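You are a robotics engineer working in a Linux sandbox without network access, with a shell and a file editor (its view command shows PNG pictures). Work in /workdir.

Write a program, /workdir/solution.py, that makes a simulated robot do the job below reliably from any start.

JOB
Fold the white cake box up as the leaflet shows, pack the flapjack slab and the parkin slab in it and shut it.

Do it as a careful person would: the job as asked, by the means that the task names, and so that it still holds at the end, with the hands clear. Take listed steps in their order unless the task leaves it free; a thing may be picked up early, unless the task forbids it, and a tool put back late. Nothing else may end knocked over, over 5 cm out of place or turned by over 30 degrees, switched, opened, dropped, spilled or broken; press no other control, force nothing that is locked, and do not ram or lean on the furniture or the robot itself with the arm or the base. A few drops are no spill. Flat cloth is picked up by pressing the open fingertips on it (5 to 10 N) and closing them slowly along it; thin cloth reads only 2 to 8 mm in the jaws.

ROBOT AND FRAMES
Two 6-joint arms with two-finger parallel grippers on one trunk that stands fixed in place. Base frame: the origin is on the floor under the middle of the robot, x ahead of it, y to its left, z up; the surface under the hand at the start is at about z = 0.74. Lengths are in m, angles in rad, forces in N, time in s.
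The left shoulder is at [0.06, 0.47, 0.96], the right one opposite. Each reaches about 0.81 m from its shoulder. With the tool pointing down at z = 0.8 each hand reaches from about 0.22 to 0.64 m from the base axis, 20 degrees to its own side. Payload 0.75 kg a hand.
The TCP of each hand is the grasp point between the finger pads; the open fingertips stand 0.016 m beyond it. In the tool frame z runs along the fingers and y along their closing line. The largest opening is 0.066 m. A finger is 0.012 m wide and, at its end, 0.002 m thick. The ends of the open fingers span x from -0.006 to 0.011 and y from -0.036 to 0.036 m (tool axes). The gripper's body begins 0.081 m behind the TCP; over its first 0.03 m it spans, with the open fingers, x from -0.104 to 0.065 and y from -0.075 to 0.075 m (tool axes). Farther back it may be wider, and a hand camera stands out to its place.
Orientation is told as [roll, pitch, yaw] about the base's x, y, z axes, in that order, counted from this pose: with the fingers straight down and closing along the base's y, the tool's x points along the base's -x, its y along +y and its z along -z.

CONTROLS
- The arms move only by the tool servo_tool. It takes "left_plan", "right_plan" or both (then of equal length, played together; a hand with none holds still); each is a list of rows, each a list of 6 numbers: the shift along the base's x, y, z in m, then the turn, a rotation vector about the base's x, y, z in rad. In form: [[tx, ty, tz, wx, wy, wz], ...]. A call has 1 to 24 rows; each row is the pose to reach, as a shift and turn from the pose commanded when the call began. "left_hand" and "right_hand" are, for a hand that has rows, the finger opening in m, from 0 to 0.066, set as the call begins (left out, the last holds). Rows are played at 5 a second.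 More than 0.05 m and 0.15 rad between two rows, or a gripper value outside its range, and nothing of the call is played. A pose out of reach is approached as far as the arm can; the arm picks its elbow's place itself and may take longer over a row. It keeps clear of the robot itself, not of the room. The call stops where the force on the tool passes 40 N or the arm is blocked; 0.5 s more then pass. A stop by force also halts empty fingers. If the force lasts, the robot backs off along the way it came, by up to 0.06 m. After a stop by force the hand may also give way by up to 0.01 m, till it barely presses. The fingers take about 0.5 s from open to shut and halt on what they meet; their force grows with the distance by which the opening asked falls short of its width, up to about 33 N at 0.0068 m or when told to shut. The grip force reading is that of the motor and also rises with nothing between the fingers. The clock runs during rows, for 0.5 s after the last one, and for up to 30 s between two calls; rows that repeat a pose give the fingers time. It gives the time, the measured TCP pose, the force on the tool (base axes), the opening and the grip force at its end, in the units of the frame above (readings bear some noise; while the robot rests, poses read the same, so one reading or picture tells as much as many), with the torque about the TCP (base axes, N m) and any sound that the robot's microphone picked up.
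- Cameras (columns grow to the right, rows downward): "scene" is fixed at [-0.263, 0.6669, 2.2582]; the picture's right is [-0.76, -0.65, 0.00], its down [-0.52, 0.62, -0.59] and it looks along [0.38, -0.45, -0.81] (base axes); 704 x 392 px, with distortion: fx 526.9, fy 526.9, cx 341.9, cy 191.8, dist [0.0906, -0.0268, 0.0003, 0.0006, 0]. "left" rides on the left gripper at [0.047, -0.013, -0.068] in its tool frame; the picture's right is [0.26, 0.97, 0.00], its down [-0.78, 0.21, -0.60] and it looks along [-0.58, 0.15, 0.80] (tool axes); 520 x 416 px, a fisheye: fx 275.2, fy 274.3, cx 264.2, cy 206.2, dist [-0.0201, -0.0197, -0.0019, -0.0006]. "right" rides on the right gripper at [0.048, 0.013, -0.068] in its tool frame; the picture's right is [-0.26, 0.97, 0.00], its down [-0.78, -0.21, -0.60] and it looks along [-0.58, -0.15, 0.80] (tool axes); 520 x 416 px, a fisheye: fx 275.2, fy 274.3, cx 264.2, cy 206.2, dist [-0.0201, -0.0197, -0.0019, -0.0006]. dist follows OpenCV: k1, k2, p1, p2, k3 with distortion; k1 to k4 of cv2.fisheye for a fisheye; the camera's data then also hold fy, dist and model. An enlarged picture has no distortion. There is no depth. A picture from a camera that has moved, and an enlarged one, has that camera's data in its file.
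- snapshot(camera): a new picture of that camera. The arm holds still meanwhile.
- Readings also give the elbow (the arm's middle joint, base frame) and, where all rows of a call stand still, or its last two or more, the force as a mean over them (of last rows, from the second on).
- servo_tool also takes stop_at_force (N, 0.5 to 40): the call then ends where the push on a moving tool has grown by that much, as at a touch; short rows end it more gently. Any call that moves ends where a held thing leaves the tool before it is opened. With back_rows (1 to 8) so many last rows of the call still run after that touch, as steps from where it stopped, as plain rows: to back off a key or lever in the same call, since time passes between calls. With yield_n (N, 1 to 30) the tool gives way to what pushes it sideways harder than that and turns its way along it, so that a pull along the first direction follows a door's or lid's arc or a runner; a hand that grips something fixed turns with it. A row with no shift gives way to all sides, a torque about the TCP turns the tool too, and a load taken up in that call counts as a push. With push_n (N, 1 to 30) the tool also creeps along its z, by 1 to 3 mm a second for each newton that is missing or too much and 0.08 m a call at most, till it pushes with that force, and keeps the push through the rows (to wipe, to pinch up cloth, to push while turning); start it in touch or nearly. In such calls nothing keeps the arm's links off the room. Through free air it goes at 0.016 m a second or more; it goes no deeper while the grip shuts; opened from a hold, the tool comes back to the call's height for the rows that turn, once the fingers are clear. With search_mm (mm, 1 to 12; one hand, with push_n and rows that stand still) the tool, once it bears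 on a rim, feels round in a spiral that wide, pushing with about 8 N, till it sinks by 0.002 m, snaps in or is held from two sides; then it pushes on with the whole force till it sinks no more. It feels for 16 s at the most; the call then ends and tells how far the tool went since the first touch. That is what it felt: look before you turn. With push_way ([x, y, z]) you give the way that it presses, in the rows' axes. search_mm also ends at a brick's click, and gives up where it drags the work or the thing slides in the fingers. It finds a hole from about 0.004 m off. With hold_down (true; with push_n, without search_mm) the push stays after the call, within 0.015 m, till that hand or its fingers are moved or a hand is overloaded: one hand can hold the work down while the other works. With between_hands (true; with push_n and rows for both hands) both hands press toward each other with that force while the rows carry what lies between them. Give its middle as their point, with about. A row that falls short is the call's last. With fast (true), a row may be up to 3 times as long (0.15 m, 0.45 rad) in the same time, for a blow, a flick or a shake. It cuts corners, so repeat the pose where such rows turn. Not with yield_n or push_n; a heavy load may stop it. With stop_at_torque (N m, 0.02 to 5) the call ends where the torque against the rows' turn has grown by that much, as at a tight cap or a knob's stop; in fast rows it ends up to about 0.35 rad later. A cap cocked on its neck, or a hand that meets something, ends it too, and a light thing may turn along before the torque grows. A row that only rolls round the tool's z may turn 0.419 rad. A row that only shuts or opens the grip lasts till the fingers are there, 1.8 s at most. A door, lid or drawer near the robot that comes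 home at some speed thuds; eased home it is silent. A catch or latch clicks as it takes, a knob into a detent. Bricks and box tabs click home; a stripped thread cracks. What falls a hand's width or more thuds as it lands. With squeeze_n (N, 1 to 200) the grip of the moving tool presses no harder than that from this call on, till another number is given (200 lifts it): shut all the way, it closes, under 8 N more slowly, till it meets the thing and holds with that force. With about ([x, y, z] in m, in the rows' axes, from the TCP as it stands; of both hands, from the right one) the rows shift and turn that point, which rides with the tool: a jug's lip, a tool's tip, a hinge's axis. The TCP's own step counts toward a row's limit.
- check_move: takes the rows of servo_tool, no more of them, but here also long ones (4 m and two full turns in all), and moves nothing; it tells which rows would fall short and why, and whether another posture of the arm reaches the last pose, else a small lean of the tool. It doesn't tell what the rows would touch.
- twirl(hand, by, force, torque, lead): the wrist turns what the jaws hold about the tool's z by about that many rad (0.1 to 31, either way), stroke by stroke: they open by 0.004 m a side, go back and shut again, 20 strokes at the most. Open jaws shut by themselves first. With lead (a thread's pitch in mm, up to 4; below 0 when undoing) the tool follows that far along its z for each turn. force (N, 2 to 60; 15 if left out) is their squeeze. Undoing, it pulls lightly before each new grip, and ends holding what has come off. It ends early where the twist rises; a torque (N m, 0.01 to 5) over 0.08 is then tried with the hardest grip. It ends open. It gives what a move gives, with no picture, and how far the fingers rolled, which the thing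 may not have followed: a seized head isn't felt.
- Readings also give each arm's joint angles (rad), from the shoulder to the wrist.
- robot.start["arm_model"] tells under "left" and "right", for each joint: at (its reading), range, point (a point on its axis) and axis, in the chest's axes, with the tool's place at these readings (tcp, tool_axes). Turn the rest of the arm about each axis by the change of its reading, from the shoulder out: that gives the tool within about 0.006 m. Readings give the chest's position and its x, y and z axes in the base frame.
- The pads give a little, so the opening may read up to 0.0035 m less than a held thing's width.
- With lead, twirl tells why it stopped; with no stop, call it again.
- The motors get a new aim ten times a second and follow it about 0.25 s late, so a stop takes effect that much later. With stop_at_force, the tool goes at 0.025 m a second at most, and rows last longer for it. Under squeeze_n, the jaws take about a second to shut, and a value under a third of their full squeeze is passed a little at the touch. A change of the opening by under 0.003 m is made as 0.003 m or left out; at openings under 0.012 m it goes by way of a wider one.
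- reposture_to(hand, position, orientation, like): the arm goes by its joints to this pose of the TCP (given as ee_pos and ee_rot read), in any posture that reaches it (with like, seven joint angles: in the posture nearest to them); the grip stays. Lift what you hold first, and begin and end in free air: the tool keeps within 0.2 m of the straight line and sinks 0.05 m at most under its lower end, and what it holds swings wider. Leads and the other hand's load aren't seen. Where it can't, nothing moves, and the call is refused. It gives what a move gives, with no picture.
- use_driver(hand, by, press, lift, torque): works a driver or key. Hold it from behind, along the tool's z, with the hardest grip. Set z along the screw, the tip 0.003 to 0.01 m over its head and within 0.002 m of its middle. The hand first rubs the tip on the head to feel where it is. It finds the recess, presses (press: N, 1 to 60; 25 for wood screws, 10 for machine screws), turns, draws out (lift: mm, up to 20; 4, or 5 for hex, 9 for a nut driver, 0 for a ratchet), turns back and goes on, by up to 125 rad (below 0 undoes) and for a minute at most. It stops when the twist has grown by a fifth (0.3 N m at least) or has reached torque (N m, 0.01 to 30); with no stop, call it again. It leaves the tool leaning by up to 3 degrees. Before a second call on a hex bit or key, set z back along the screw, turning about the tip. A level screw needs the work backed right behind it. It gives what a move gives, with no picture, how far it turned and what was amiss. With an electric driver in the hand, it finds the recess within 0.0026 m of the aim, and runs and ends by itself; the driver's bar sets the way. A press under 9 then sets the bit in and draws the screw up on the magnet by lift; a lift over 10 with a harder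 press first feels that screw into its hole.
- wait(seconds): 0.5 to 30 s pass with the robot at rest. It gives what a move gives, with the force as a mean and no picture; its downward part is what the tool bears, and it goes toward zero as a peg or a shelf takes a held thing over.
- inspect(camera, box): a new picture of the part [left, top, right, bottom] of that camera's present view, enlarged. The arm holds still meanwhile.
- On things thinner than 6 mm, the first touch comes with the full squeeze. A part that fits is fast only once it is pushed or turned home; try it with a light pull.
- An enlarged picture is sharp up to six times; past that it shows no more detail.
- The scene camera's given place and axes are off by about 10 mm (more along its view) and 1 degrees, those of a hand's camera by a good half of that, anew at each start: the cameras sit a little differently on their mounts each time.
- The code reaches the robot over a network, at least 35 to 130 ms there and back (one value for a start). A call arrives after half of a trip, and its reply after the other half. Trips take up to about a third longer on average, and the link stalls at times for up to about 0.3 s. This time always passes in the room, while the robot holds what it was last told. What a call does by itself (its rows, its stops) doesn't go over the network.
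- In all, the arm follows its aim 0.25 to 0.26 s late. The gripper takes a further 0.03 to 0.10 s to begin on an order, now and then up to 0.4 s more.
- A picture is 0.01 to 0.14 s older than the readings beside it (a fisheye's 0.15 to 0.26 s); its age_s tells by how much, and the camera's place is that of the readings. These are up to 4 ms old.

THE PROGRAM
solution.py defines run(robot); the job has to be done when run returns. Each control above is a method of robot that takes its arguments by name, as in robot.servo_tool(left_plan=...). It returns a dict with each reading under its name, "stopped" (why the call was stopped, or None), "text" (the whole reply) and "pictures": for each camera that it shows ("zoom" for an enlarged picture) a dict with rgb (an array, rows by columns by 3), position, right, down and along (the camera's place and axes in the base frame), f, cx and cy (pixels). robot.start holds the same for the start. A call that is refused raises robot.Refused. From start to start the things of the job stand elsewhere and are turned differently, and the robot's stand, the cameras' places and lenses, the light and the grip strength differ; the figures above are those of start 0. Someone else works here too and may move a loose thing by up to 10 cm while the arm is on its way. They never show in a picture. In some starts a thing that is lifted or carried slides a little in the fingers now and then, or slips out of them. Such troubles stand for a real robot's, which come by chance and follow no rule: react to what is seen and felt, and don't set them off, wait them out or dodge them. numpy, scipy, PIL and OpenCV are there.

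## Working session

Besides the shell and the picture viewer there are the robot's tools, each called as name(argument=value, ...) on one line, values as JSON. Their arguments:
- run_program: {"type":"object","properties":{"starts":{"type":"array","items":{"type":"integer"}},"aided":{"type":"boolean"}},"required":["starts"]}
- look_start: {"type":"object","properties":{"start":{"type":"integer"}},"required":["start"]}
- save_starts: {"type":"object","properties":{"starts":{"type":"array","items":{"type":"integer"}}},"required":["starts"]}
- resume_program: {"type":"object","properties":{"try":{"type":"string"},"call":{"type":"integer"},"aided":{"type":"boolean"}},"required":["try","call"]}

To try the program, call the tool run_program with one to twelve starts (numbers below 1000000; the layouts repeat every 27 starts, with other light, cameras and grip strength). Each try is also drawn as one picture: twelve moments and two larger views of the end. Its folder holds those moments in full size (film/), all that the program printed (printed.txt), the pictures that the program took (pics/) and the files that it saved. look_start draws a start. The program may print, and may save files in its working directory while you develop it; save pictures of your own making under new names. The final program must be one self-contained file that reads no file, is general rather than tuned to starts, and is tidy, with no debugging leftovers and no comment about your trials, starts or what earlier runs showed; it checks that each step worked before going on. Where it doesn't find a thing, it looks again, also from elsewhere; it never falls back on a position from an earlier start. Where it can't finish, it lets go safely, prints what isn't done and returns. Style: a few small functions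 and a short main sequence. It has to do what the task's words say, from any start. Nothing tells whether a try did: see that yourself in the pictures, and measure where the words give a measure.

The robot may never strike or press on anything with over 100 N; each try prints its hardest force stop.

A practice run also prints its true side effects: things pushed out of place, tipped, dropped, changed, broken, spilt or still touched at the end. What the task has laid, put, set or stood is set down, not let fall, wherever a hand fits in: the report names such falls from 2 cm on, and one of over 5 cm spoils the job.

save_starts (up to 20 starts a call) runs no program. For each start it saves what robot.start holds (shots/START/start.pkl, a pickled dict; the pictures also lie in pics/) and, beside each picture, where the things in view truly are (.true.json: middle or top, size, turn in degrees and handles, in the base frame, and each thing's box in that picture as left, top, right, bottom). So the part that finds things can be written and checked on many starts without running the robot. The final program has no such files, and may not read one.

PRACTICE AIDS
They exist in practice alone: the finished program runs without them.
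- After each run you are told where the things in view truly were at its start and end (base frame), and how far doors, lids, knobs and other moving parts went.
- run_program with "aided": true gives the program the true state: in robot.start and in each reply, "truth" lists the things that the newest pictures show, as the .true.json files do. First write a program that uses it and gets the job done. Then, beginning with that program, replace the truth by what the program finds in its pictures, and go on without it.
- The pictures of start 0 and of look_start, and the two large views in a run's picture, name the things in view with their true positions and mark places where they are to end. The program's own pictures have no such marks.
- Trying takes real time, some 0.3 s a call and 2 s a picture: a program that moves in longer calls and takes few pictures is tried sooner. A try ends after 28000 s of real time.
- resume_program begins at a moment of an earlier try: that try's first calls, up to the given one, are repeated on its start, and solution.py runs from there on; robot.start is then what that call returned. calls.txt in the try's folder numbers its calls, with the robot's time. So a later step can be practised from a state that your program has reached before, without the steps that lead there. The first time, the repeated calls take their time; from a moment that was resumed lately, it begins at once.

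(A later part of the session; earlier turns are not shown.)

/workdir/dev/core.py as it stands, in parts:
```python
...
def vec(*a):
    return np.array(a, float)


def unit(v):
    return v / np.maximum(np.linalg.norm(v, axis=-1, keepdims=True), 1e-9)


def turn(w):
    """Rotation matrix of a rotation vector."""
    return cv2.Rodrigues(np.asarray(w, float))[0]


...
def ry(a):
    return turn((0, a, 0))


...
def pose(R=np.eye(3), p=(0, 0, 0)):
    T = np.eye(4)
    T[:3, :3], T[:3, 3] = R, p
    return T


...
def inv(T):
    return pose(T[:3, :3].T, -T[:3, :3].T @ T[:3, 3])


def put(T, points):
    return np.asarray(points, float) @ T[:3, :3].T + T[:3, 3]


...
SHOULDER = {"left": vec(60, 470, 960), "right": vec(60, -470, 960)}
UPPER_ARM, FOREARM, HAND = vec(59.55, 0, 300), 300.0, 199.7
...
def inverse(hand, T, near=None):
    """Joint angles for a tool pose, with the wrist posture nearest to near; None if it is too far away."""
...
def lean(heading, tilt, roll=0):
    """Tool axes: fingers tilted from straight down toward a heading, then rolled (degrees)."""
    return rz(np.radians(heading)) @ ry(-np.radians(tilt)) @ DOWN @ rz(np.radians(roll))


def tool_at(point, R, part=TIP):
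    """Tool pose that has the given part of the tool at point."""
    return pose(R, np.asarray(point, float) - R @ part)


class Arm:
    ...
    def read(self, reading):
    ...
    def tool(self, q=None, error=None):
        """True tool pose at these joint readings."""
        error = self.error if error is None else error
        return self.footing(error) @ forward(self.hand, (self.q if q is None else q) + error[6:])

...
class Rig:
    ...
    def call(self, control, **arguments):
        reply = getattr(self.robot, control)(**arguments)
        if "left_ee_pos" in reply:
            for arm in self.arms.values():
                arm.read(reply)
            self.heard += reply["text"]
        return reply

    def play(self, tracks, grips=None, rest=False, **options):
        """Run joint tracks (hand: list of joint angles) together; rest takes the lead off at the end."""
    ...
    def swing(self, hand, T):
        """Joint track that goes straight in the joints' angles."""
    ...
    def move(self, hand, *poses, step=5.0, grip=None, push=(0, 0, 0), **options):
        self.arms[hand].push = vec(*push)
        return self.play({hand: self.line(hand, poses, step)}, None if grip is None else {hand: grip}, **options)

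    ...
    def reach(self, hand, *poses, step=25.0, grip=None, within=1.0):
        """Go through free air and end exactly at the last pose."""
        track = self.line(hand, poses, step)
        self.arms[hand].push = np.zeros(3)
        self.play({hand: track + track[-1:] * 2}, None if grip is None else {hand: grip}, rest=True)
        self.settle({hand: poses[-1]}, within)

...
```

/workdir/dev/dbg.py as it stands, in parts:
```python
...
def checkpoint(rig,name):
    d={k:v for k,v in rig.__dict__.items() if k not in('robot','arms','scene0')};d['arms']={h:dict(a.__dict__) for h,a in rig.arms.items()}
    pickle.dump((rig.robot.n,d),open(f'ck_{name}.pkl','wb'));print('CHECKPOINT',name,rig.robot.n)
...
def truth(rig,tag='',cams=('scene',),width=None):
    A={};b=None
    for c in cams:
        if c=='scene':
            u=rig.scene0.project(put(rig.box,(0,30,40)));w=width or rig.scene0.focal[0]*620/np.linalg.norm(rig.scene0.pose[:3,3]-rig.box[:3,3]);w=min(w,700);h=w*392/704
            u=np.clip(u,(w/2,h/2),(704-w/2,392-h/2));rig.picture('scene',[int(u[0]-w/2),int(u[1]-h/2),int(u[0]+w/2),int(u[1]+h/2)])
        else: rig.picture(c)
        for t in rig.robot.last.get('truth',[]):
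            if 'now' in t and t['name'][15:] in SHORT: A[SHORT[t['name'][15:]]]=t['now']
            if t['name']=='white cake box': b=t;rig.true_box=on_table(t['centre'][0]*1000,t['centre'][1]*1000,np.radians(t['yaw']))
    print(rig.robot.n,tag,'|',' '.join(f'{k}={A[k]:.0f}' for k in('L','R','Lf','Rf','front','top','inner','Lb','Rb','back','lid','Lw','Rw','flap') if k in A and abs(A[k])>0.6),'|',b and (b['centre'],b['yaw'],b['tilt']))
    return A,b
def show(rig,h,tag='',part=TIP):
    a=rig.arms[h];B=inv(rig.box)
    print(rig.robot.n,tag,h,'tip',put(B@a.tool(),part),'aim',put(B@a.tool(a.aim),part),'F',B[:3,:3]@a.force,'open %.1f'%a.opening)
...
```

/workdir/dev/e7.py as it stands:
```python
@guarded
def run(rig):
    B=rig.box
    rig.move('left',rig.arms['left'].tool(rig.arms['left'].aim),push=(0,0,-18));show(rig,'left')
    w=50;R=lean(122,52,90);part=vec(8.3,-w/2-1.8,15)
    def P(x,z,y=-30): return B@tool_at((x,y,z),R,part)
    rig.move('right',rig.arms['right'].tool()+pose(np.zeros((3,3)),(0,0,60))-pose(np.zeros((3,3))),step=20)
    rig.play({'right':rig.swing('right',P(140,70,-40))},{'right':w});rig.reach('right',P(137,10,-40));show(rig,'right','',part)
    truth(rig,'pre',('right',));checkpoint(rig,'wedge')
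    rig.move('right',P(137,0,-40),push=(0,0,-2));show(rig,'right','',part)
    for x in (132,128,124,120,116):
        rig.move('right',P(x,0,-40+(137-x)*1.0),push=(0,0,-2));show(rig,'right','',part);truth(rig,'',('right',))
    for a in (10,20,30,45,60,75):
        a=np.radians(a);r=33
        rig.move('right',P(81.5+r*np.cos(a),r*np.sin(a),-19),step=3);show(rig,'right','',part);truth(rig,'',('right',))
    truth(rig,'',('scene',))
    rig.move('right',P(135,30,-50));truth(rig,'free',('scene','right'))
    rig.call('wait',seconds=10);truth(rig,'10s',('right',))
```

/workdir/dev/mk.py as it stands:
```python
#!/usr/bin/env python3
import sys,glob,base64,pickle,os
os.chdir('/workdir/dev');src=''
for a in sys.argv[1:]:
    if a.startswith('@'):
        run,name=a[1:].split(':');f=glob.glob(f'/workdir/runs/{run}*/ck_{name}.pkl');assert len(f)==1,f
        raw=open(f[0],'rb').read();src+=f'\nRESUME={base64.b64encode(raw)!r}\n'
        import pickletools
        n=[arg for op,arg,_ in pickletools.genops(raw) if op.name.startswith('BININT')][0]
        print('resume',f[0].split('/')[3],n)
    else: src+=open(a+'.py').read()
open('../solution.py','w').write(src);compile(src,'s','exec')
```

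resume_program(try="010_start11", call=52, aided=true)

```text
start 11: the program ran to its end; ended at 109 s after 3 calls; force stops 0; side effects: bake box is still touched; picture: runs/011_start11/film.png
truly, at the start (base frame, m): white cake box middle [0.336, 0.004, 0.741], turned 1.0 degrees; flapjack slab middle [0.413, -0.319, 0.75], turned -60.0 degrees; white cake box inside top [0.336, 0.006, 0.743], turned 1.0 degrees; parkin slab middle [0.545, 0.309, 0.75], turned 88.0 degrees; white cake box back wall middle [0.333, 0.105, 0.741], turned to -0.0 degrees (shut 90.0, open 0.0); white cake box lid middle [0.331, 0.2, 0.741], turned to 0.0 degrees (shut 90.0, open 0.0); white cake box left back ear middle [0.228, 0.102, 0.741], turned to 0.0 degrees (shut 90.0, open 0.0); white cake box right back ear middle [0.439, 0.107, 0.741], turned to 0.0 degrees (shut 90.0, open 0.0); white cake box left lid wing middle [0.236, 0.201, 0.741], turned to 0.0 degrees (shut 90.0, open 0.0); white cake box right lid wing middle [0.427, 0.206, 0.741], turned to 0.0 degrees (shut 90.0, open 0.0); white cake box lid flap middle [0.329, 0.291, 0.741], turned to 0.0 degrees (shut 90.0, open 0.0); white cake box left side middle [0.23, 0.002, 0.741], turned to -0.0 degrees (shut 90.0, open 0.0); white cake box right side middle [0.441, 0.007, 0.741], turned to -0.0 degrees (shut 90.0, open 0.0); white cake box left front ear middle [0.232, -0.101, 0.741], turned to -0.0 degrees (shut 90.0, open 0.0); white cake box front wall middle [0.338, -0.097, 0.741], turned to -0.0 degrees (shut 90.0, open 0.0); white cake box wall top middle [0.338, -0.124, 0.741], turned to -0.0 degrees (shut 90.0, open 0.0)
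truly, at the end (base frame, m): white cake box middle [0.336, 0.004, 0.741], turned 1.0 degrees; flapjack slab middle [0.413, -0.319, 0.75], turned -60.0 degrees; white cake box inside top [0.336, 0.006, 0.743], turned 1.0 degrees; parkin slab middle [0.545, 0.309, 0.75], turned 88.0 degrees; white cake box back wall middle [0.333, 0.105, 0.741], turned to 0.0 degrees (shut 90.0, open 0.0); white cake box right side middle [0.441, 0.006, 0.741], turned to 0.0 degrees (shut 90.0, open 0.0); white cake box left back ear middle [0.228, 0.102, 0.741], turned to 0.0 degrees (shut 90.0, open 0.0); white cake box right back ear middle [0.439, 0.107, 0.742], turned to 0.0 degrees (shut 90.0, open 0.0); white cake box left side middle [0.23, 0.002, 0.741], turned to 0.0 degrees (shut 90.0, open 0.0); white cake box right front ear middle [0.443, -0.096, 0.742], turned to 0.0 degrees (shut 90.0, open 0.0); white cake box lid middle [0.331, 0.2, 0.741], turned to -0.0 degrees (shut 90.0, open 0.0); white cake box front wall middle [0.338, -0.097, 0.742], turned to -0.0 degrees (shut 90.0, open 0.0); white cake box left lid wing middle [0.236, 0.201, 0.741], turned to 0.0 degrees (shut 90.0, open 0.0); white cake box right lid wing middle [0.427, 0.206, 0.741], turned to 0.0 degrees (shut 90.0, open 0.0); white cake box left front ear middle [0.232, -0.101, 0.742], turned to -0.0 degrees (shut 90.0, open 0.0); white cake box inner wall middle [0.339, -0.151, 0.742], turned to -0.0 degrees (shut 90.0, open 0.0)
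truly, parts that move: white cake box back wall turns from 90 (shut) to 0 (open) degrees: -0 at the start, -0 to -0 on the way, 0 at the end; white cake box lid turns from 90 (shut) to 0 (open) degrees: 0 at the start, 0 to 0 on the way, -0 at the end; white cake box left back ear turns from 90 (shut) to 0 (open) degrees: 0 at the start, 0 to 0 on the way, 0 at the end; white cake box right back ear turns from 90 (shut) to 0 (open) degrees: 0 at the start, 0 to 0 on the way, 0 at the end; white cake box left lid wing turns from 90 (shut) to 0 (open) degrees: 0 at the start, 0 to 0 on the way, 0 at the end; white cake box right lid wing turns from 90 (shut) to 0 (open) degrees: 0 at the start, 0 to 0 on the way, 0 at the end; white cake box lid flap turns from 90 (shut) to 0 (open) degrees: 0 at the start, 0 to 0 on the way, -0 at the end; white cake box left side turns from 90 (shut) to 0 (open) degrees: -0 at the start, -0 to -0 on the way, 0 at the end
54  left tip [ 0.4 44.8  6.2] aim [-0. 45.  6.] F [-1.   2.2 14.4] open 40.0
Traceback (most recent call last):
  File "solution.py", line 491, in run
    try: f(rig)
         ~^^^^^
  File "solution.py", line 504, in run
    rig.play({'right':rig.swing('right',P(140,70,-40))},{'right':w});rig.reach('right',P(137,10,-40));show(rig,'right','',part)
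                      ~~~~~~~~~^^^^^^^^^^^^^^^^^^^^^^^
  File "solution.py", line 264, in swing
    raise Failed(f"the {hand} arm cannot reach its work")
<run_path>.Failed: the right arm cannot reach its work
```

```bash
cd /workdir/dev; python3 - <<'EOF'
exec(open('core.py').read())
np.set_printoptions(precision=2,suppress=True,linewidth=200)
for h,p in(('right',(473,-35,740)),('right',(473,-35,810)),('right',(450,-15,780))):
  for hd in (100,110,115,120,125,130):
    for roll in (90,-90):
        w=50;R=lean(hd,52,roll);part=vec(3.4,-np.sign(roll)*(w/2+1.8),15)
        T=tool_at(p,R,part);q=inverse(h,T);print(p,hd,roll,q,np.linalg.norm(T[:3,3]-HAND*T[:3,2]-SHOULDER[h]).round())
EOF
```

```text
(473, -35, 740) 100 90 [ 0.57  1.    1.2   1.16  0.91 -0.35] 531.0
(473, -35, 740) 100 -90 [0.58 0.98 1.24 1.18 0.9  2.76] 525.0
(473, -35, 740) 110 90 [ 0.56  1.09  1.01  1.04  1.1  -0.33] 556.0
(473, -35, 740) 110 -90 [0.56 1.07 1.06 1.06 1.08 2.78] 550.0
(473, -35, 740) 115 90 [ 0.56  1.15  0.89  1.    1.2  -0.32] 569.0
(473, -35, 740) 115 -90 [0.56 1.12 0.96 1.01 1.18 2.79] 563.0
(473, -35, 740) 120 90 [ 0.55  1.21  0.75  0.95  1.31 -0.3 ] 583.0
(473, -35, 740) 120 -90 [0.55 1.18 0.83 0.96 1.29 2.81] 576.0
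(473, -35, 740) 125 90 [ 0.55  1.31  0.56  0.92  1.43 -0.27] 596.0
(473, -35, 740) 125 -90 [0.55 1.26 0.67 0.92 1.4  2.83] 589.0
(473, -35, 740) 130 90 None 609.0
(473, -35, 740) 130 -90 [0.56 1.38 0.41 0.9  1.55 2.88] 602.0
(473, -35, 810) 100 90 [ 0.57  0.86  1.23  1.08  0.97 -0.22] 527.0
(473, -35, 810) 100 -90 [0.58 0.84 1.27 1.1  0.95 2.9 ] 521.0
(473, -35, 810) 110 90 [ 0.56  0.95  1.04  1.    1.16 -0.23] 552.0
(473, -35, 810) 110 -90 [0.56 0.92 1.09 1.01 1.14 2.89] 546.0
(473, -35, 810) 115 90 [ 0.56  1.01  0.93  0.97  1.26 -0.23] 566.0
(473, -35, 810) 115 -90 [0.56 0.98 0.99 0.97 1.24 2.89] 559.0
(473, -35, 810) 120 90 [ 0.55  1.07  0.8   0.93  1.37 -0.22] 579.0
(473, -35, 810) 120 -90 [0.55 1.04 0.87 0.94 1.34 2.89] 572.0
(473, -35, 810) 125 90 [ 0.55  1.16  0.62  0.91  1.49 -0.2 ] 592.0
(473, -35, 810) 125 -90 [0.55 1.11 0.72 0.91 1.46 2.9 ] 585.0
(473, -35, 810) 130 90 [ 0.56  1.33  0.27  0.9   1.66 -0.11] 605.0
(473, -35, 810) 130 -90 [0.56 1.22 0.5  0.89 1.59 2.94] 599.0
(450, -15, 780) 100 90 [ 0.63  0.89  1.28  1.15  0.89 -0.29] 520.0
(450, -15, 780) 100 -90 [0.63 0.87 1.31 1.17 0.87 2.83] 514.0
(450, -15, 780) 110 90 [ 0.61  0.98  1.1   1.05  1.07 -0.28] 545.0
(450, -15, 780) 110 -90 [0.62 0.95 1.15 1.06 1.06 2.84] 538.0
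(450, -15, 780) 115 90 [ 0.61  1.03  1.    1.    1.17 -0.28] 558.0
(450, -15, 780) 115 -90 [0.61 1.   1.05 1.01 1.15 2.84] 551.0
(450, -15, 780) 120 90 [ 0.6   1.08  0.88  0.96  1.27 -0.27] 571.0
(450, -15, 780) 120 -90 [0.61 1.05 0.94 0.97 1.25 2.85] 564.0
(450, -15, 780) 125 90 [ 0.6   1.16  0.73  0.93  1.38 -0.25] 584.0
(450, -15, 780) 125 -90 [0.6  1.12 0.81 0.94 1.36 2.85] 578.0
(450, -15, 780) 130 90 [ 0.61  1.26  0.52  0.9   1.51 -0.22] 598.0
(450, -15, 780) 130 -90 [0.61 1.2  0.64 0.91 1.48 2.87] 591.0
```

```bash
cd /workdir/dev; sed -i 's/lean(122,52,90)/lean(114,52,90)/' e7.py; ./mk.py core see flat dbg @010:held e7
```

```text
resume 010_start11 52
```

resume_program(try="010_start11", call=52, aided=true)

```text
start 11: the program ran to its end; ended at 144 s after 37 calls; force stops 0; side effects: bake box is still touched; picture: runs/012_start11/film.png
truly, at the start (base frame, m): white cake box middle [0.336, 0.004, 0.741], turned 1.0 degrees; flapjack slab middle [0.413, -0.319, 0.75], turned -60.0 degrees; white cake box inside top [0.336, 0.006, 0.743], turned 1.0 degrees; parkin slab middle [0.545, 0.309, 0.75], turned 88.0 degrees; white cake box back wall middle [0.333, 0.105, 0.741], turned to -0.0 degrees (shut 90.0, open 0.0); white cake box lid middle [0.331, 0.2, 0.741], turned to 0.0 degrees (shut 90.0, open 0.0); white cake box left back ear middle [0.228, 0.102, 0.741], turned to 0.0 degrees (shut 90.0, open 0.0); white cake box right back ear middle [0.439, 0.107, 0.741], turned to 0.0 degrees (shut 90.0, open 0.0); white cake box left lid wing middle [0.236, 0.201, 0.741], turned to 0.0 degrees (shut 90.0, open 0.0); white cake box right lid wing middle [0.427, 0.206, 0.741], turned to 0.0 degrees (shut 90.0, open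 0.0); white cake box lid flap middle [0.329, 0.291, 0.741], turned to 0.0 degrees (shut 90.0, open 0.0); white cake box left side middle [0.23, 0.002, 0.741], turned to -0.0 degrees (shut 90.0, open 0.0); white cake box right side middle [0.441, 0.007, 0.741], turned to -0.0 degrees (shut 90.0, open 0.0); white cake box left front ear middle [0.232, -0.101, 0.741], turned to -0.0 degrees (shut 90.0, open 0.0); white cake box front wall middle [0.338, -0.097, 0.741], turned to -0.0 degrees (shut 90.0, open 0.0); white cake box wall top middle [0.338, -0.124, 0.741], turned to -0.0 degrees (shut 90.0, open 0.0)
truly, at the end (base frame, m): white cake box middle [0.336, 0.004, 0.741], turned 1.0 degrees; flapjack slab middle [0.413, -0.319, 0.75], turned -60.0 degrees; white cake box inside top [0.335, 0.006, 0.743], turned 1.0 degrees; parkin slab middle [0.545, 0.309, 0.75], turned 88.0 degrees; white cake box back wall middle [0.333, 0.105, 0.741], turned to 0.0 degrees (shut 90.0, open 0.0); white cake box right side middle [0.441, 0.006, 0.741], turned to 0.0 degrees (shut 90.0, open 0.0); white cake box right front ear middle [0.443, -0.096, 0.742], turned to 0.0 degrees (shut 90.0, open 0.0); white cake box left back ear middle [0.228, 0.102, 0.741], turned to 0.0 degrees (shut 90.0, open 0.0); white cake box right back ear middle [0.439, 0.107, 0.742], turned to 0.0 degrees (shut 90.0, open 0.0); white cake box left side middle [0.23, 0.002, 0.741], turned to 0.0 degrees (shut 90.0, open 0.0); white cake box lid middle [0.331, 0.2, 0.741], turned to -0.0 degrees (shut 90.0, open 0.0); white cake box front wall middle [0.338, -0.097, 0.741], turned to -0.0 degrees (shut 90.0, open 0.0); white cake box left lid wing middle [0.236, 0.201, 0.741], turned to 0.0 degrees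 (shut 90.0, open 0.0); white cake box right lid wing middle [0.427, 0.205, 0.741], turned to 0.0 degrees (shut 90.0, open 0.0); white cake box wall top middle [0.338, -0.124, 0.741], turned to 0.0 degrees (shut 90.0, open 0.0); white cake box left front ear middle [0.232, -0.101, 0.742], turned to -0.0 degrees (shut 90.0, open 0.0)
truly, parts that move: white cake box back wall turns from 90 (shut) to 0 (open) degrees: -0 at the start, -0 to -0 on the way, 0 at the end; white cake box lid turns from 90 (shut) to 0 (open) degrees: 0 at the start, 0 to 0 on the way, -0 at the end; white cake box left back ear turns from 90 (shut) to 0 (open) degrees: 0 at the start, 0 to 0 on the way, 0 at the end; white cake box right back ear turns from 90 (shut) to 0 (open) degrees: 0 at the start, 0 to 0 on the way, 0 at the end; white cake box left lid wing turns from 90 (shut) to 0 (open) degrees: 0 at the start, 0 to 0 on the way, 0 at the end; white cake box right lid wing turns from 90 (shut) to 0 (open) degrees: 0 at the start, 0 to 0 on the way, 0 at the end; white cake box lid flap turns from 90 (shut) to 0 (open) degrees: 0 at the start, 0 to 0 on the way, 0 at the end; white cake box left side turns from 90 (shut) to 0 (open) degrees: -0 at the start, -0 to -0 on the way, 0 at the end
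54  left tip [ 0.2 44.8  6.1] aim [-0. 45.  6.] F [-1.5  2.  15.4] open 40.0
59  right tip [137.4 -40.3   9.7] aim [137.4 -40.3   9.7] F [-5.9 -3.   1.5] open 50.0
60 pre |  | ([0.336, 0.004, 0.741], 1.0, 0)
CHECKPOINT wedge 60
61  right tip [136.6 -41.2  -1.3] aim [137. -40.   0.] F [-8.3 -5.9  6.2] open 49.7
62  right tip [136.7 -41.   -1.3] aim [132. -35.   0.] F [6.5 0.4 2.9] open 49.6
63  |  | ([0.336, 0.004, 0.741], 1.0, 0)
64  right tip [136.8 -40.6  -1.2] aim [128. -31.  -0.] F [8.8 0.8 2.3] open 49.7
65  |  | ([0.336, 0.004, 0.741], 1.0, 0)
66  right tip [136.7 -38.6  -1.3] aim [124. -27.   0.] F [9.7 1.4 0.4] open 49.8
67  |  | ([0.336, 0.004, 0.741], 1.0, 0)
68  right tip [134.6 -35.3  -1. ] aim [120. -23.   0.] F [10.1  1.2  1.4] open 49.8
69  |  | ([0.336, 0.004, 0.741], 1.0, 0)
70  right tip [131.3 -31.9  -0.9] aim [116. -19.  -0.] F [9.3 0.4 0.8] open 49.9
71  |  | ([0.336, 0.004, 0.741], 1.0, 0)
72  right tip [111.4 -15.1   2.2] aim [114.  -19.    5.7] F [ 6.1  4.1 -3.2] open 50.0
73  |  | ([0.336, 0.004, 0.741], 1.0, 0)
74  right tip [109.8 -15.7   3.9] aim [112.5 -19.   11.3] F [ 7.4  4.5 -4.3] open 50.0
75  |  | ([0.336, 0.004, 0.741], 1.0, 0)
76  right tip [108.7 -16.6   8.8] aim [110.1 -19.   16.5] F [ 9.3  6.  -4.4] open 50.0
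77  |  | ([0.336, 0.004, 0.741], 1.0, 0)
78  right tip [104.4 -19.   16.2] aim [104.8 -19.   23.3] F [ 8.3  5.3 -4.2] open 50.0
79  |  | ([0.336, 0.004, 0.741], 1.0, 0)
80  right tip [ 98.1 -17.5  21.6] aim [ 98.  -19.   28.6] F [ 7.9  6.  -4. ] open 50.0
81  |  | ([0.336, 0.004, 0.741], 1.0, 0)
82  right tip [ 90.3 -17.   26.3] aim [ 90.  -19.   31.9] F [ 7.4  4.1 -4.3] open 50.0
83  |  | ([0.336, 0.004, 0.741], 1.0, 0)
84  |  | ([0.336, 0.004, 0.741], 1.0, 0)
87 free |  | ([0.336, 0.004, 0.741], 1.0, 0)
89 10s |  | ([0.336, 0.004, 0.741], 1.0, 0)
```

```bash
cd /workdir/dev; cat > e8.py <<'EOF'
@guarded
def run(rig):
    B=rig.box
    w=50;R=lean(114,52,90);part=vec(8.3,-w/2-1.8,15)
    def P(x,z,y=-30): return B@tool_at((x,y,z),R,part)
    rig.move('right',P(137,0,-40),push=(0,0,-2));show(rig,'right','',part)
    RL=lean(-80,40,0);T=lambda x,y:B@tool_at((x,y,6),RL)
    rig.move('left',T(0,45),push=(0,0,-6));show(rig,'left')
    for d in (8,16,24,32,40):
        rig.move('left',T(d*.8,45-d*.6),push=(0,0,-6));show(rig,'left');truth(rig,'',('right',));show(rig,'right','',part)
    checkpoint(rig,'under')
    B=rig.box=rig.true_box
    rig.move('left',rig.arms['left'].tool(),push=(0,0,-14));show(rig,'left')
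    for a in (15,25,35,45,60,75):
        a=np.radians(a);r=33
        rig.move('right',P(81.5+r*np.cos(a),r*np.sin(a),-19),step=3);show(rig,'right','',part);truth(rig,'',('right',))
    truth(rig,'',('scene',))
    rig.move('right',P(135,30,-50));truth(rig,'free',('scene','right'))
    rig.call('wait',seconds=10);truth(rig,'10s',('right',))
EOF
./mk.py core see flat dbg @012:wedge e8
```

```text
resume 012_start11 60
```

resume_program(try="012_start11", call=60, aided=true)

```text
start 11: the program ran to its end; ended at 147 s after 32 calls; force stops 0; side effects: bake box is still touched; picture: runs/013_start11/film.png
truly, at the start (base frame, m): white cake box middle [0.336, 0.004, 0.741], turned 1.0 degrees; flapjack slab middle [0.413, -0.319, 0.75], turned -60.0 degrees; white cake box inside top [0.336, 0.006, 0.743], turned 1.0 degrees; parkin slab middle [0.545, 0.309, 0.75], turned 88.0 degrees; white cake box back wall middle [0.333, 0.105, 0.741], turned to -0.0 degrees (shut 90.0, open 0.0); white cake box lid middle [0.331, 0.2, 0.741], turned to 0.0 degrees (shut 90.0, open 0.0); white cake box left back ear middle [0.228, 0.102, 0.741], turned to 0.0 degrees (shut 90.0, open 0.0); white cake box right back ear middle [0.439, 0.107, 0.741], turned to 0.0 degrees (shut 90.0, open 0.0); white cake box left lid wing middle [0.236, 0.201, 0.741], turned to 0.0 degrees (shut 90.0, open 0.0); white cake box right lid wing middle [0.427, 0.206, 0.741], turned to 0.0 degrees (shut 90.0, open 0.0); white cake box lid flap middle [0.329, 0.291, 0.741], turned to 0.0 degrees (shut 90.0, open 0.0); white cake box left side middle [0.23, 0.002, 0.741], turned to -0.0 degrees (shut 90.0, open 0.0); white cake box right side middle [0.441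, 0.007, 0.741], turned to -0.0 degrees (shut 90.0, open 0.0); white cake box left front ear middle [0.232, -0.101, 0.741], turned to -0.0 degrees (shut 90.0, open 0.0); white cake box front wall middle [0.338, -0.097, 0.741], turned to -0.0 degrees (shut 90.0, open 0.0); white cake box wall top middle [0.338, -0.124, 0.741], turned to -0.0 degrees (shut 90.0, open 0.0)
truly, at the end (base frame, m): white cake box middle [0.348, -0.022, 0.741], turned -4.0 degrees; flapjack slab middle [0.413, -0.319, 0.75], turned -60.0 degrees; white cake box inside top [0.348, -0.02, 0.743], turned -4.0 degrees; parkin slab middle [0.545, 0.309, 0.75], turned 88.0 degrees; white cake box back wall middle [0.355, 0.079, 0.742], turned to 0.0 degrees (shut 90.0, open 0.0); white cake box right side middle [0.453, -0.029, 0.741], turned to 0.0 degrees (shut 90.0, open 0.0); white cake box right front ear middle [0.446, -0.132, 0.742], turned to 0.0 degrees (shut 90.0, open 0.0); white cake box right back ear middle [0.461, 0.071, 0.742], turned to 0.0 degrees (shut 90.0, open 0.0); white cake box left back ear middle [0.25, 0.086, 0.742], turned to 0.0 degrees (shut 90.0, open 0.0); white cake box left side middle [0.243, -0.014, 0.742], turned to 0.0 degrees (shut 90.0, open 0.0); white cake box lid middle [0.363, 0.174, 0.742], turned to -0.0 degrees (shut 90.0, open 0.0); white cake box front wall middle [0.341, -0.122, 0.742], turned to -0.0 degrees (shut 90.0, open 0.0); white cake box right lid wing middle [0.458, 0.17, 0.742], turned to 0.0 degrees (shut 90.0, open 0.0); white cake box wall top middle [0.339, -0.149, 0.742], turned to 0.0 degrees (shut 90.0, open 0.0); white cake box left lid wing middle [0.268, 0.184, 0.742], turned to 0.0 degrees (shut 90.0, open 0.0); white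 cake box left front ear middle [0.235, -0.116, 0.742], turned to 0.0 degrees (shut 90.0, open 0.0)
truly, parts that move: white cake box back wall turns from 90 (shut) to 0 (open) degrees: -0 at the start, -0 to -0 on the way, 0 at the end; white cake box lid turns from 90 (shut) to 0 (open) degrees: 0 at the start, 0 to 0 on the way, -0 at the end; white cake box left back ear turns from 90 (shut) to 0 (open) degrees: 0 at the start, 0 to 0 on the way, 0 at the end; white cake box right back ear turns from 90 (shut) to 0 (open) degrees: 0 at the start, 0 to 0 on the way, 0 at the end; white cake box left lid wing turns from 90 (shut) to 0 (open) degrees: 0 at the start, 0 to 0 on the way, 0 at the end; white cake box right lid wing turns from 90 (shut) to 0 (open) degrees: 0 at the start, 0 to 0 on the way, 0 at the end; white cake box lid flap turns from 90 (shut) to 0 (open) degrees: 0 at the start, 0 to 0 on the way, 0 at the end; white cake box left side turns from 90 (shut) to 0 (open) degrees: -0 at the start, -0 to -0 on the way, 0 at the end
62  right tip [137.5 -40.8  -1.1] aim [137. -40.   0.] F [-6.1 -5.2  5.7] open 49.7
63  left tip [ 0.8 44.3  6.2] aim [-0. 45.  6.] F [-1.6  2.3  5.3] open 40.0
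64  left tip [ 3.9 39.7  6.5] aim [ 6.4 40.2  6. ] F [-4.9  6.4  9.7] open 40.0
65  |  | ([0.339, -0.001, 0.741], 1.0, 0)
65  right tip [137.5 -40.7  -1.1] aim [137. -40.   0.] F [-7.8 -6.5  5.4] open 49.7
66  left tip [ 8.4 34.8  6.3] aim [12.8 35.4  6. ] F [-5.1  5.8  9.7] open 39.8
67  |  | ([0.343, -0.006, 0.741], 1.0, 0)
67  right tip [137.9 -40.6  -1. ] aim [137. -40.   0.] F [-6.6 -4.6  5.1] open 49.7
68  left tip [14.  28.   6.3] aim [19.2 30.6  6. ] F [-7.   6.  10.2] open 39.7
69  |  | ([0.345, -0.011, 0.741], -1.0, 0)
69  right tip [139.1 -40.7  -0.9] aim [137. -40.   0.] F [-6.3 -3.7  4.5] open 49.7
70  left tip [18.5 22.5  6.3] aim [25.6 25.8  6. ] F [-7.   6.2  9.5] open 39.6
71  |  | ([0.346, -0.015, 0.741], -2.0, 0)
71  right tip [139.7 -41.3  -0.9] aim [137. -40.   0.] F [-4.7 -3.6  4.3] open 49.8
72  left tip [24.7 15.7  6.4] aim [32. 21.  6.] F [-8.   6.9 12.5] open 39.6
73  |  | ([0.347, -0.02, 0.741], -4.0, 0)
73  right tip [141.  -42.2  -1.2] aim [137. -40.   0.] F [-4.8 -3.8  3.9] open 49.8
CHECKPOINT under 73
74  left tip [10.5 40.7  6.1] aim [10.3 41.   6.4] F [-5.   6.9 19. ] open 39.6
75  right tip [116.6 -20.    2.3] aim [113.4 -19.    8.5] F [ 7.3  4.5 -4. ] open 50.0
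76  |  | ([0.347, -0.02, 0.741], -4.0, 0)
77  right tip [113.2 -19.8   8.5] aim [111.4 -19.   13.9] F [ 7.   4.5 -4.4] open 50.0
78  |  | ([0.348, -0.02, 0.741], -4.0, 0)
79  right tip [108.5 -16.8  13.5] aim [108.5 -19.   18.9] F [ 7.   4.5 -3.6] open 50.0
80  |  | ([0.348, -0.02, 0.741], -4.0, 0)
81  right tip [105.1 -16.2  17.9] aim [104.8 -19.   23.3] F [ 7.4  5.2 -4.4] open 50.0
82  |  | ([0.348, -0.021, 0.741], -4.0, 0)
83  right tip [ 98.2 -16.4  23. ] aim [ 98.  -19.   28.6] F [ 7.   4.5 -3.6] open 50.0
84  |  | ([0.348, -0.021, 0.741], -4.0, 0)
85  right tip [ 90.1 -15.7  27.8] aim [ 90.  -19.   31.9] F [ 6.2  5.2 -4.1] open 50.0
86  |  | ([0.348, -0.021, 0.741], -4.0, 0)
87  |  | ([0.348, -0.021, 0.741], -4.0, 0)
90 free |  | ([0.348, -0.021, 0.741], -4.0, 0)
92 10s |  | ([0.348, -0.022, 0.741], -4.0, 0)
```

```bash
cd /workdir/dev; ls ../runs/013_start11/pics | tr '\n' ' '; python3 - <<'EOF'
import cv2,glob
fs=sorted(glob.glob('/workdir/runs/013_start11/pics/*right.png'))[:6]
import numpy as np
ims=[cv2.resize(cv2.imread(f)[90:260,130:400],None,fx=2,fy=2,interpolation=cv2.INTER_CUBIC) for f in fs]
cv2.imwrite('/tmp/m.png',np.vstack([np.hstack(ims[:3]),np.hstack(ims[3:])]))
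EOF
```

```text
082_right.json 082_right.png 083_scene.json 083_scene.png 087_right.json 087_right.png 089_right.json 089_right.png 091_right.json 091_right.png 094_right.json 094_right.png 096_right.json 096_right.png 099_right.json 099_right.png 101_right.json 101_right.png 104_right.json 104_right.png 106_right.json 106_right.png 108_right.json 108_right.png 110_right.json 110_right.png 111_zoom.json 111_zoom.png 113_zoom.json 113_zoom.png 115_right.json 115_right.png 118_right.json 118_right.png 
```

View /tmp/m.png

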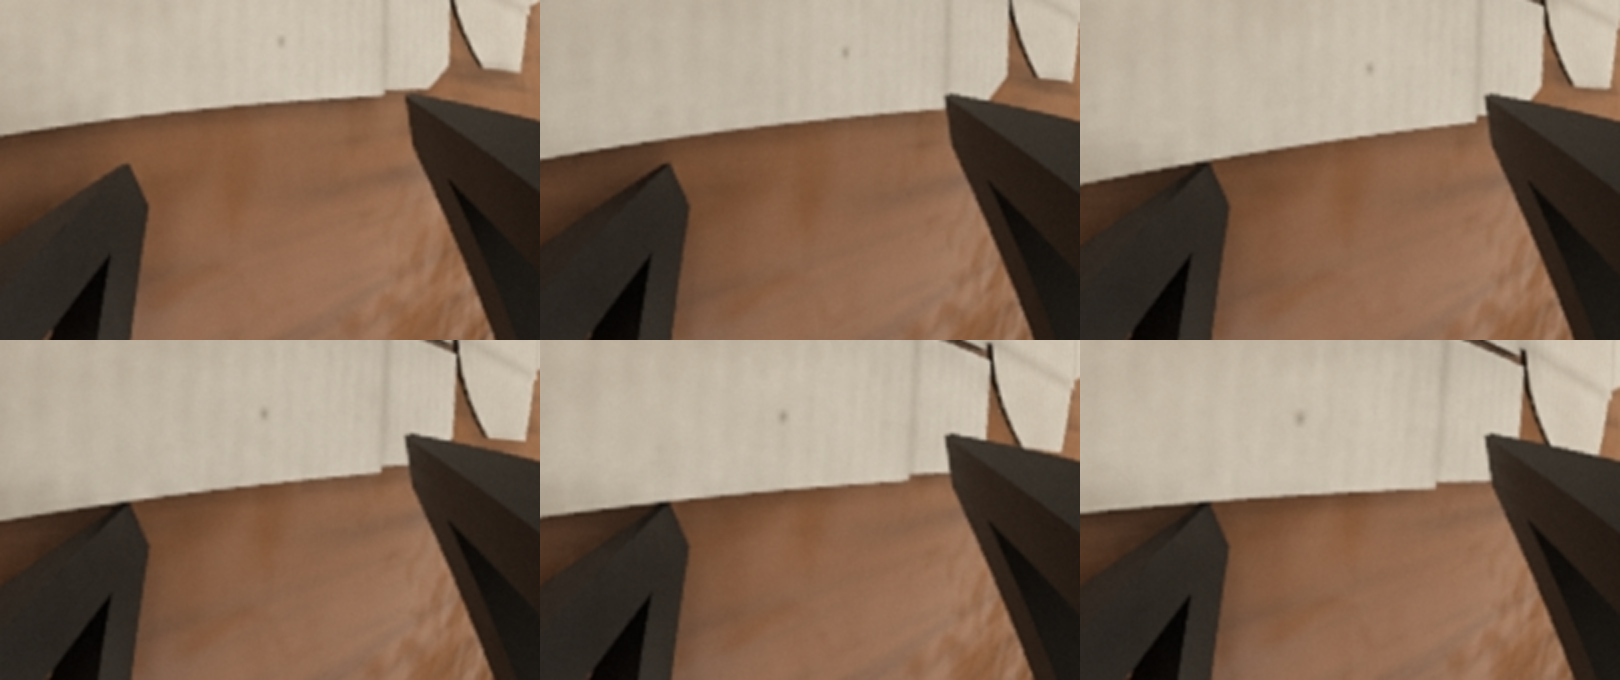

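```bash
cd /workdir/dev; python3 - <<'EOF'
s=open('core.py').read()
s=s.replace('''def tool_at(''','''def spin(T, point, axis, degrees):
    """The pose T turned about an axis through point."""
    return pose(p=point) @ pose(turn(unit(vec(*axis)) * np.radians(degrees))) @ pose(p=-vec(*point)) @ T


def tool_at(''')
open('core.py','w').write(s)
EOF
cat > e9.py <<'EOF'
@guarded
def run(rig):
    B=rig.box;h='right'
    w=62;R=ry(np.radians(2.5))@lean(90,28,0);inner=lambda w:vec(8.3,w/2,15);outer=lambda w:vec(8.3,-w/2,15)
    def P(z,w): return tool_at((74,-10,z),R,inner(w))
    def both(tag=''): show(rig,h,tag+' in ',inner(rig.arms[h].opening));show(rig,h,tag+' out',outer(rig.arms[h].opening))
    rig.play({h:rig.swing(h,B@P(80,w))},{h:w});rig.reach(h,B@P(10,w));both()
    rig.move(h,B@P(2.7,w));rig.move(h,B@P(2.7,w),push=(0,0,-15));both()
    truth(rig,'pre',('right',));checkpoint(rig,'press')
    rig.move(h,B@P(2.7,w),B@P(2.7,w),B@P(2.7,w),B@P(2.7,w),B@P(2.7,w),B@P(2.7,w),push=(0,0,-15),grip=0,squeeze_n=7);both('shut');truth(rig,'',('right',))
    w=rig.arms[h].opening;T=inv(B)@rig.arms[h].tool();pivot=put(T,inner(w));pivot[2]=2.7;T=tool_at(pivot,R,inner(w))
    for a in (3,6,10,20,30,40):
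        rig.move(h,B@spin(T,pivot,(0,-1,0),a),push=(0,0,-15));both(str(a));truth(rig,'',('right',))
    truth(rig,'',('scene',))
    T=B@spin(T,pivot,(0,-1,0),40)
    rig.move(h,T,T,T,push=(0,0,-15),grip=66);both();truth(rig,'open',('right',))
    rig.move(h,pose(p=(0,0,60))@T,step=15);truth(rig,'free',('scene','right'))
    rig.call('wait',seconds=10);truth(rig,'10s',('right',))
EOF
./mk.py core see flat dbg @008:cal e9
```

```text
resume 008_start11 36
```

resume_program(try="008_start11", call=36, aided=true)

```text
start 11: the program ran to its end; ended at 123 s after 32 calls; force stops 0; side effects: none; picture: runs/014_start11/film.png
truly, at the start (base frame, m): white cake box middle [0.336, 0.004, 0.741], turned 1.0 degrees; flapjack slab middle [0.413, -0.319, 0.75], turned -60.0 degrees; white cake box inside top [0.336, 0.006, 0.743], turned 1.0 degrees; parkin slab middle [0.545, 0.309, 0.75], turned 88.0 degrees; white cake box back wall middle [0.333, 0.105, 0.741], turned to -0.0 degrees (shut 90.0, open 0.0); white cake box lid middle [0.331, 0.2, 0.741], turned to 0.0 degrees (shut 90.0, open 0.0); white cake box left back ear middle [0.228, 0.102, 0.741], turned to 0.0 degrees (shut 90.0, open 0.0); white cake box right back ear middle [0.439, 0.107, 0.741], turned to 0.0 degrees (shut 90.0, open 0.0); white cake box left lid wing middle [0.236, 0.201, 0.741], turned to 0.0 degrees (shut 90.0, open 0.0); white cake box right lid wing middle [0.427, 0.206, 0.741], turned to 0.0 degrees (shut 90.0, open 0.0); white cake box lid flap middle [0.329, 0.291, 0.741], turned to 0.0 degrees (shut 90.0, open 0.0); white cake box left side middle [0.23, 0.002, 0.741], turned to -0.0 degrees (shut 90.0, open 0.0); white cake box right side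 middle [0.441, 0.007, 0.741], turned to -0.0 degrees (shut 90.0, open 0.0); white cake box left front ear middle [0.232, -0.101, 0.741], turned to -0.0 degrees (shut 90.0, open 0.0); white cake box front wall middle [0.338, -0.097, 0.741], turned to -0.0 degrees (shut 90.0, open 0.0); white cake box wall top middle [0.338, -0.124, 0.741], turned to -0.0 degrees (shut 90.0, open 0.0)
truly, at the end (base frame, m): white cake box middle [0.332, 0.005, 0.742], turned 0.0 degrees; flapjack slab middle [0.413, -0.319, 0.75], turned -60.0 degrees; white cake box inside top [0.332, 0.006, 0.743], turned 0.0 degrees; parkin slab middle [0.545, 0.309, 0.75], turned 88.0 degrees; white cake box right side middle [0.438, 0.004, 0.742], turned to 0.1 degrees (shut 90.0, open 0.0); white cake box right front ear middle [0.438, -0.098, 0.742], turned to 0.0 degrees (shut 90.0, open 0.0); white cake box right back ear middle [0.438, 0.104, 0.742], turned to 0.0 degrees (shut 90.0, open 0.0); white cake box front wall middle [0.332, -0.096, 0.742], turned to 0.0 degrees (shut 90.0, open 0.0); white cake box back wall middle [0.333, 0.105, 0.742], turned to -0.0 degrees (shut 90.0, open 0.0); white cake box left side middle [0.227, 0.005, 0.742], turned to 0.0 degrees (shut 90.0, open 0.0); white cake box right lid wing middle [0.428, 0.204, 0.742], turned to 0.0 degrees (shut 90.0, open 0.0); white cake box lid middle [0.333, 0.201, 0.741], turned to 0.0 degrees (shut 90.0, open 0.0); white cake box left back ear middle [0.227, 0.105, 0.742], turned to 0.0 degrees (shut 90.0, open 0.0); box leaflet middle [0.704, -0.042, 0.873], turned -89.0 degrees; white cake box left lid wing middle [0.238, 0.204, 0.742], turned to 0.0 degrees (shut 90.0, open 0.0); white cake box lid flap middle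 [0.333, 0.292, 0.741], turned to 0.0 degrees (shut 90.0, open 0.0)
truly, parts that move: white cake box back wall turns from 90 (shut) to 0 (open) degrees: -0 at the start, -0 to -0 on the way, -0 at the end; white cake box lid turns from 90 (shut) to 0 (open) degrees: 0 at the start, 0 to 0 on the way, 0 at the end; white cake box left back ear turns from 90 (shut) to 0 (open) degrees: 0 at the start, 0 to 0 on the way, 0 at the end; white cake box right back ear turns from 90 (shut) to 0 (open) degrees: 0 at the start, 0 to 0 on the way, 0 at the end; white cake box left lid wing turns from 90 (shut) to 0 (open) degrees: 0 at the start, 0 to 0 on the way, 0 at the end; white cake box right lid wing turns from 90 (shut) to 0 (open) degrees: 0 at the start, 0 to 0 on the way, 0 at the end; white cake box lid flap turns from 90 (shut) to 0 (open) degrees: 0 at the start, 0 to 0 on the way, 0 at the end; white cake box left side turns from 90 (shut) to 0 (open) degrees: -0 at the start, -0 to -0 on the way, 0 at the end
43  in  right tip [ 74.8 -10.6   9.7] aim [ 74. -10.  10.] F [-2.  -3.4  0.8] open 62.0
43  out right tip [136.7 -10.4   7. ] aim [135.9 -10.    7.3] F [-2.  -3.4  0.8] open 62.0
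45  in  right tip [ 75.4 -10.    2.4] aim [ 74.  -10.    2.7] F [-0.5 -1.  15.1] open 62.0
45  out right tip [137.4 -10.   -0.1] aim [135.9 -10.   -0. ] F [-0.5 -1.  15.1] open 62.0
46 pre |  | ([0.339, 0.006, 0.741], 2.0, 0)
CHECKPOINT press 46
47 shut in  right tip [ 78.3 -10.2   2.1] aim [ 77.3 -10.    2.6] F [-1.3 -1.2 16.7] open 55.3
47 shut out right tip [133.5  -9.9   0. ] aim [132.6 -10.    0.1] F [-1.3 -1.2 16.7] open 55.3
48  |  | ([0.34, 0.006, 0.741], 2.0, 0)
49 3 in  right tip [ 78.6 -11.3   2.6] aim [ 79.  -10.2   2.7] F [6.5 6.1 8.8] open 53.9
49 3 out right tip [132.5 -11.1   3.3] aim [132.9 -10.2   3.2] F [6.5 6.1 8.8] open 53.9
50  | R=3 | ([0.34, 0.005, 0.741], 2.0, 0)
51 6 in  right tip [ 78.6 -11.3   2.5] aim [ 79.  -10.2   2.7] F [6.  6.3 9.8] open 53.8
51 6 out right tip [132.4 -11.2   5.4] aim [132.7 -10.2   6. ] F [6.  6.3 9.8] open 53.8
52  | R=6 | ([0.34, 0.005, 0.741], 2.0, 0)
53 10 in  right tip [ 81.9 -12.1   2.6] aim [ 88.2 -10.2   4. ] F [ 0.2 -0.5 11.2] open 35.3
53 10 out right tip [116.9 -11.4   7. ] aim [123.2 -10.2   8.6] F [ 0.2 -0.5 11.2] open 35.3
54  |  | ([0.341, 0.005, 0.741], 2.0, 0)
55 20 in  right tip [ 91.6 -11.7   3.4] aim [104.7 -10.2  11. ] F [-0.5 -0.1  5.9] open 0.0
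55 20 out right tip [ 91.6 -11.7   3.4] aim [104.7 -10.2  11. ] F [-0.5 -0.1  5.9] open 0.0
56  |  | ([0.348, 0.004, 0.741], 2.0, 0)
57 30 in  right tip [ 91.1 -11.9   3.5] aim [102.8 -10.2  15.5] F [4.1 4.  4.3] open 0.0
57 30 out right tip [ 91.1 -11.9   3.5] aim [102.8 -10.2  15.5] F [4.1 4.  4.3] open 0.0
58  |  | ([0.348, 0.004, 0.741], 2.0, 0)
59 40 in  right tip [ 87.3 -14.7   3.5] aim [100.2 -10.2  19.5] F [3.8 2.5 0.5] open 0.0
59 40 out right tip [ 87.3 -14.7   3.5] aim [100.2 -10.2  19.5] F [3.8 2.5 0.5] open 0.0
60  |  | ([0.346, 0.002, 0.741], 2.0, 0)
61  |  | ([0.346, 0.002, 0.741], 2.0, 0)
62  in  right tip [ 75.6 -15.3   3.4] aim [ 74.5 -10.2  -0.2] F [ 2.9 -1.2  6.4] open 64.9
62  out right tip [130.2 -14.5  38.5] aim [126.  -10.2  39.3] F [ 2.9 -1.2  6.4] open 64.9
63 open |  | ([0.336, 0.004, 0.741], 0.0, 0)
66 free |  | ([0.332, 0.005, 0.742], 0.0, 0)
68 10s |  | ([0.332, 0.005, 0.742], 0.0, 0)
```

```bash
cd /workdir/dev; python3 - <<'EOF'
import cv2,glob
fs=sorted(glob.glob('/workdir/runs/014_start11/pics/*right.png'))[:6]
import numpy as np
ims=[cv2.resize(cv2.imread(f)[90:260,130:400],None,fx=2,fy=2,interpolation=cv2.INTER_CUBIC) for f in fs]
cv2.imwrite('/tmp/m.png',np.vstack([np.hstack(ims[:3]),np.hstack(ims[3:])]))
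EOF
sed -i 's/{A\[k\]:.0f}/{A[k]:.1f}/' dbg.py
cat > e9.py <<'EOF'
@guarded
def run(rig):
    B=rig.box;h='right'
    w=62;R=ry(np.radians(2.5))@lean(90,28,0);inner=lambda w:vec(8.3,w/2,15);outer=lambda w:vec(8.3,-w/2,15)
    def P(z,w): return tool_at((74,-10,z),R,inner(w))
    def both(tag=''):
        a=rig.arms[h];A,b=truth(rig,tag,('right',));M=inv(B)@a.tool();print('      ',put(M,inner(a.opening)),put(M,outer(a.opening)),a.force,round(a.opening,1),g[0])
    g=[0]
    def mv(*a,**k): rig.move(h,*a,**k);g[0]=rig.robot.last['right_gripper_force']
    mv(*[B@P(2.7,w)]*6,push=(0,0,-24),grip=0,squeeze_n=12);both('shut')
    w=rig.arms[h].opening;T=inv(B)@rig.arms[h].tool();pivot=put(T,inner(w));pivot[2]=2.7;T=tool_at(pivot,R,inner(w))
    for a in (2,4,6,7,8,9,10,12,14,17,20,25,30,40):
        mv(B@spin(T,pivot,(0,-1,0),a),push=(0,0,-24));both(str(a))
        if rig.arms[h].opening<40: break
    T=rig.arms[h].tool(rig.arms[h].aim)
    mv(T,T,T,push=(0,0,-15),grip=66);both('open')
    rig.move(h,pose(p=(0,0,60))@T,step=15);truth(rig,'free',('scene','right'))
    rig.call('wait',seconds=10);truth(rig,'10s',('right',))
EOF
./mk.py core see flat dbg @014:press e9
```

```text
resume 014_start11 46
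```

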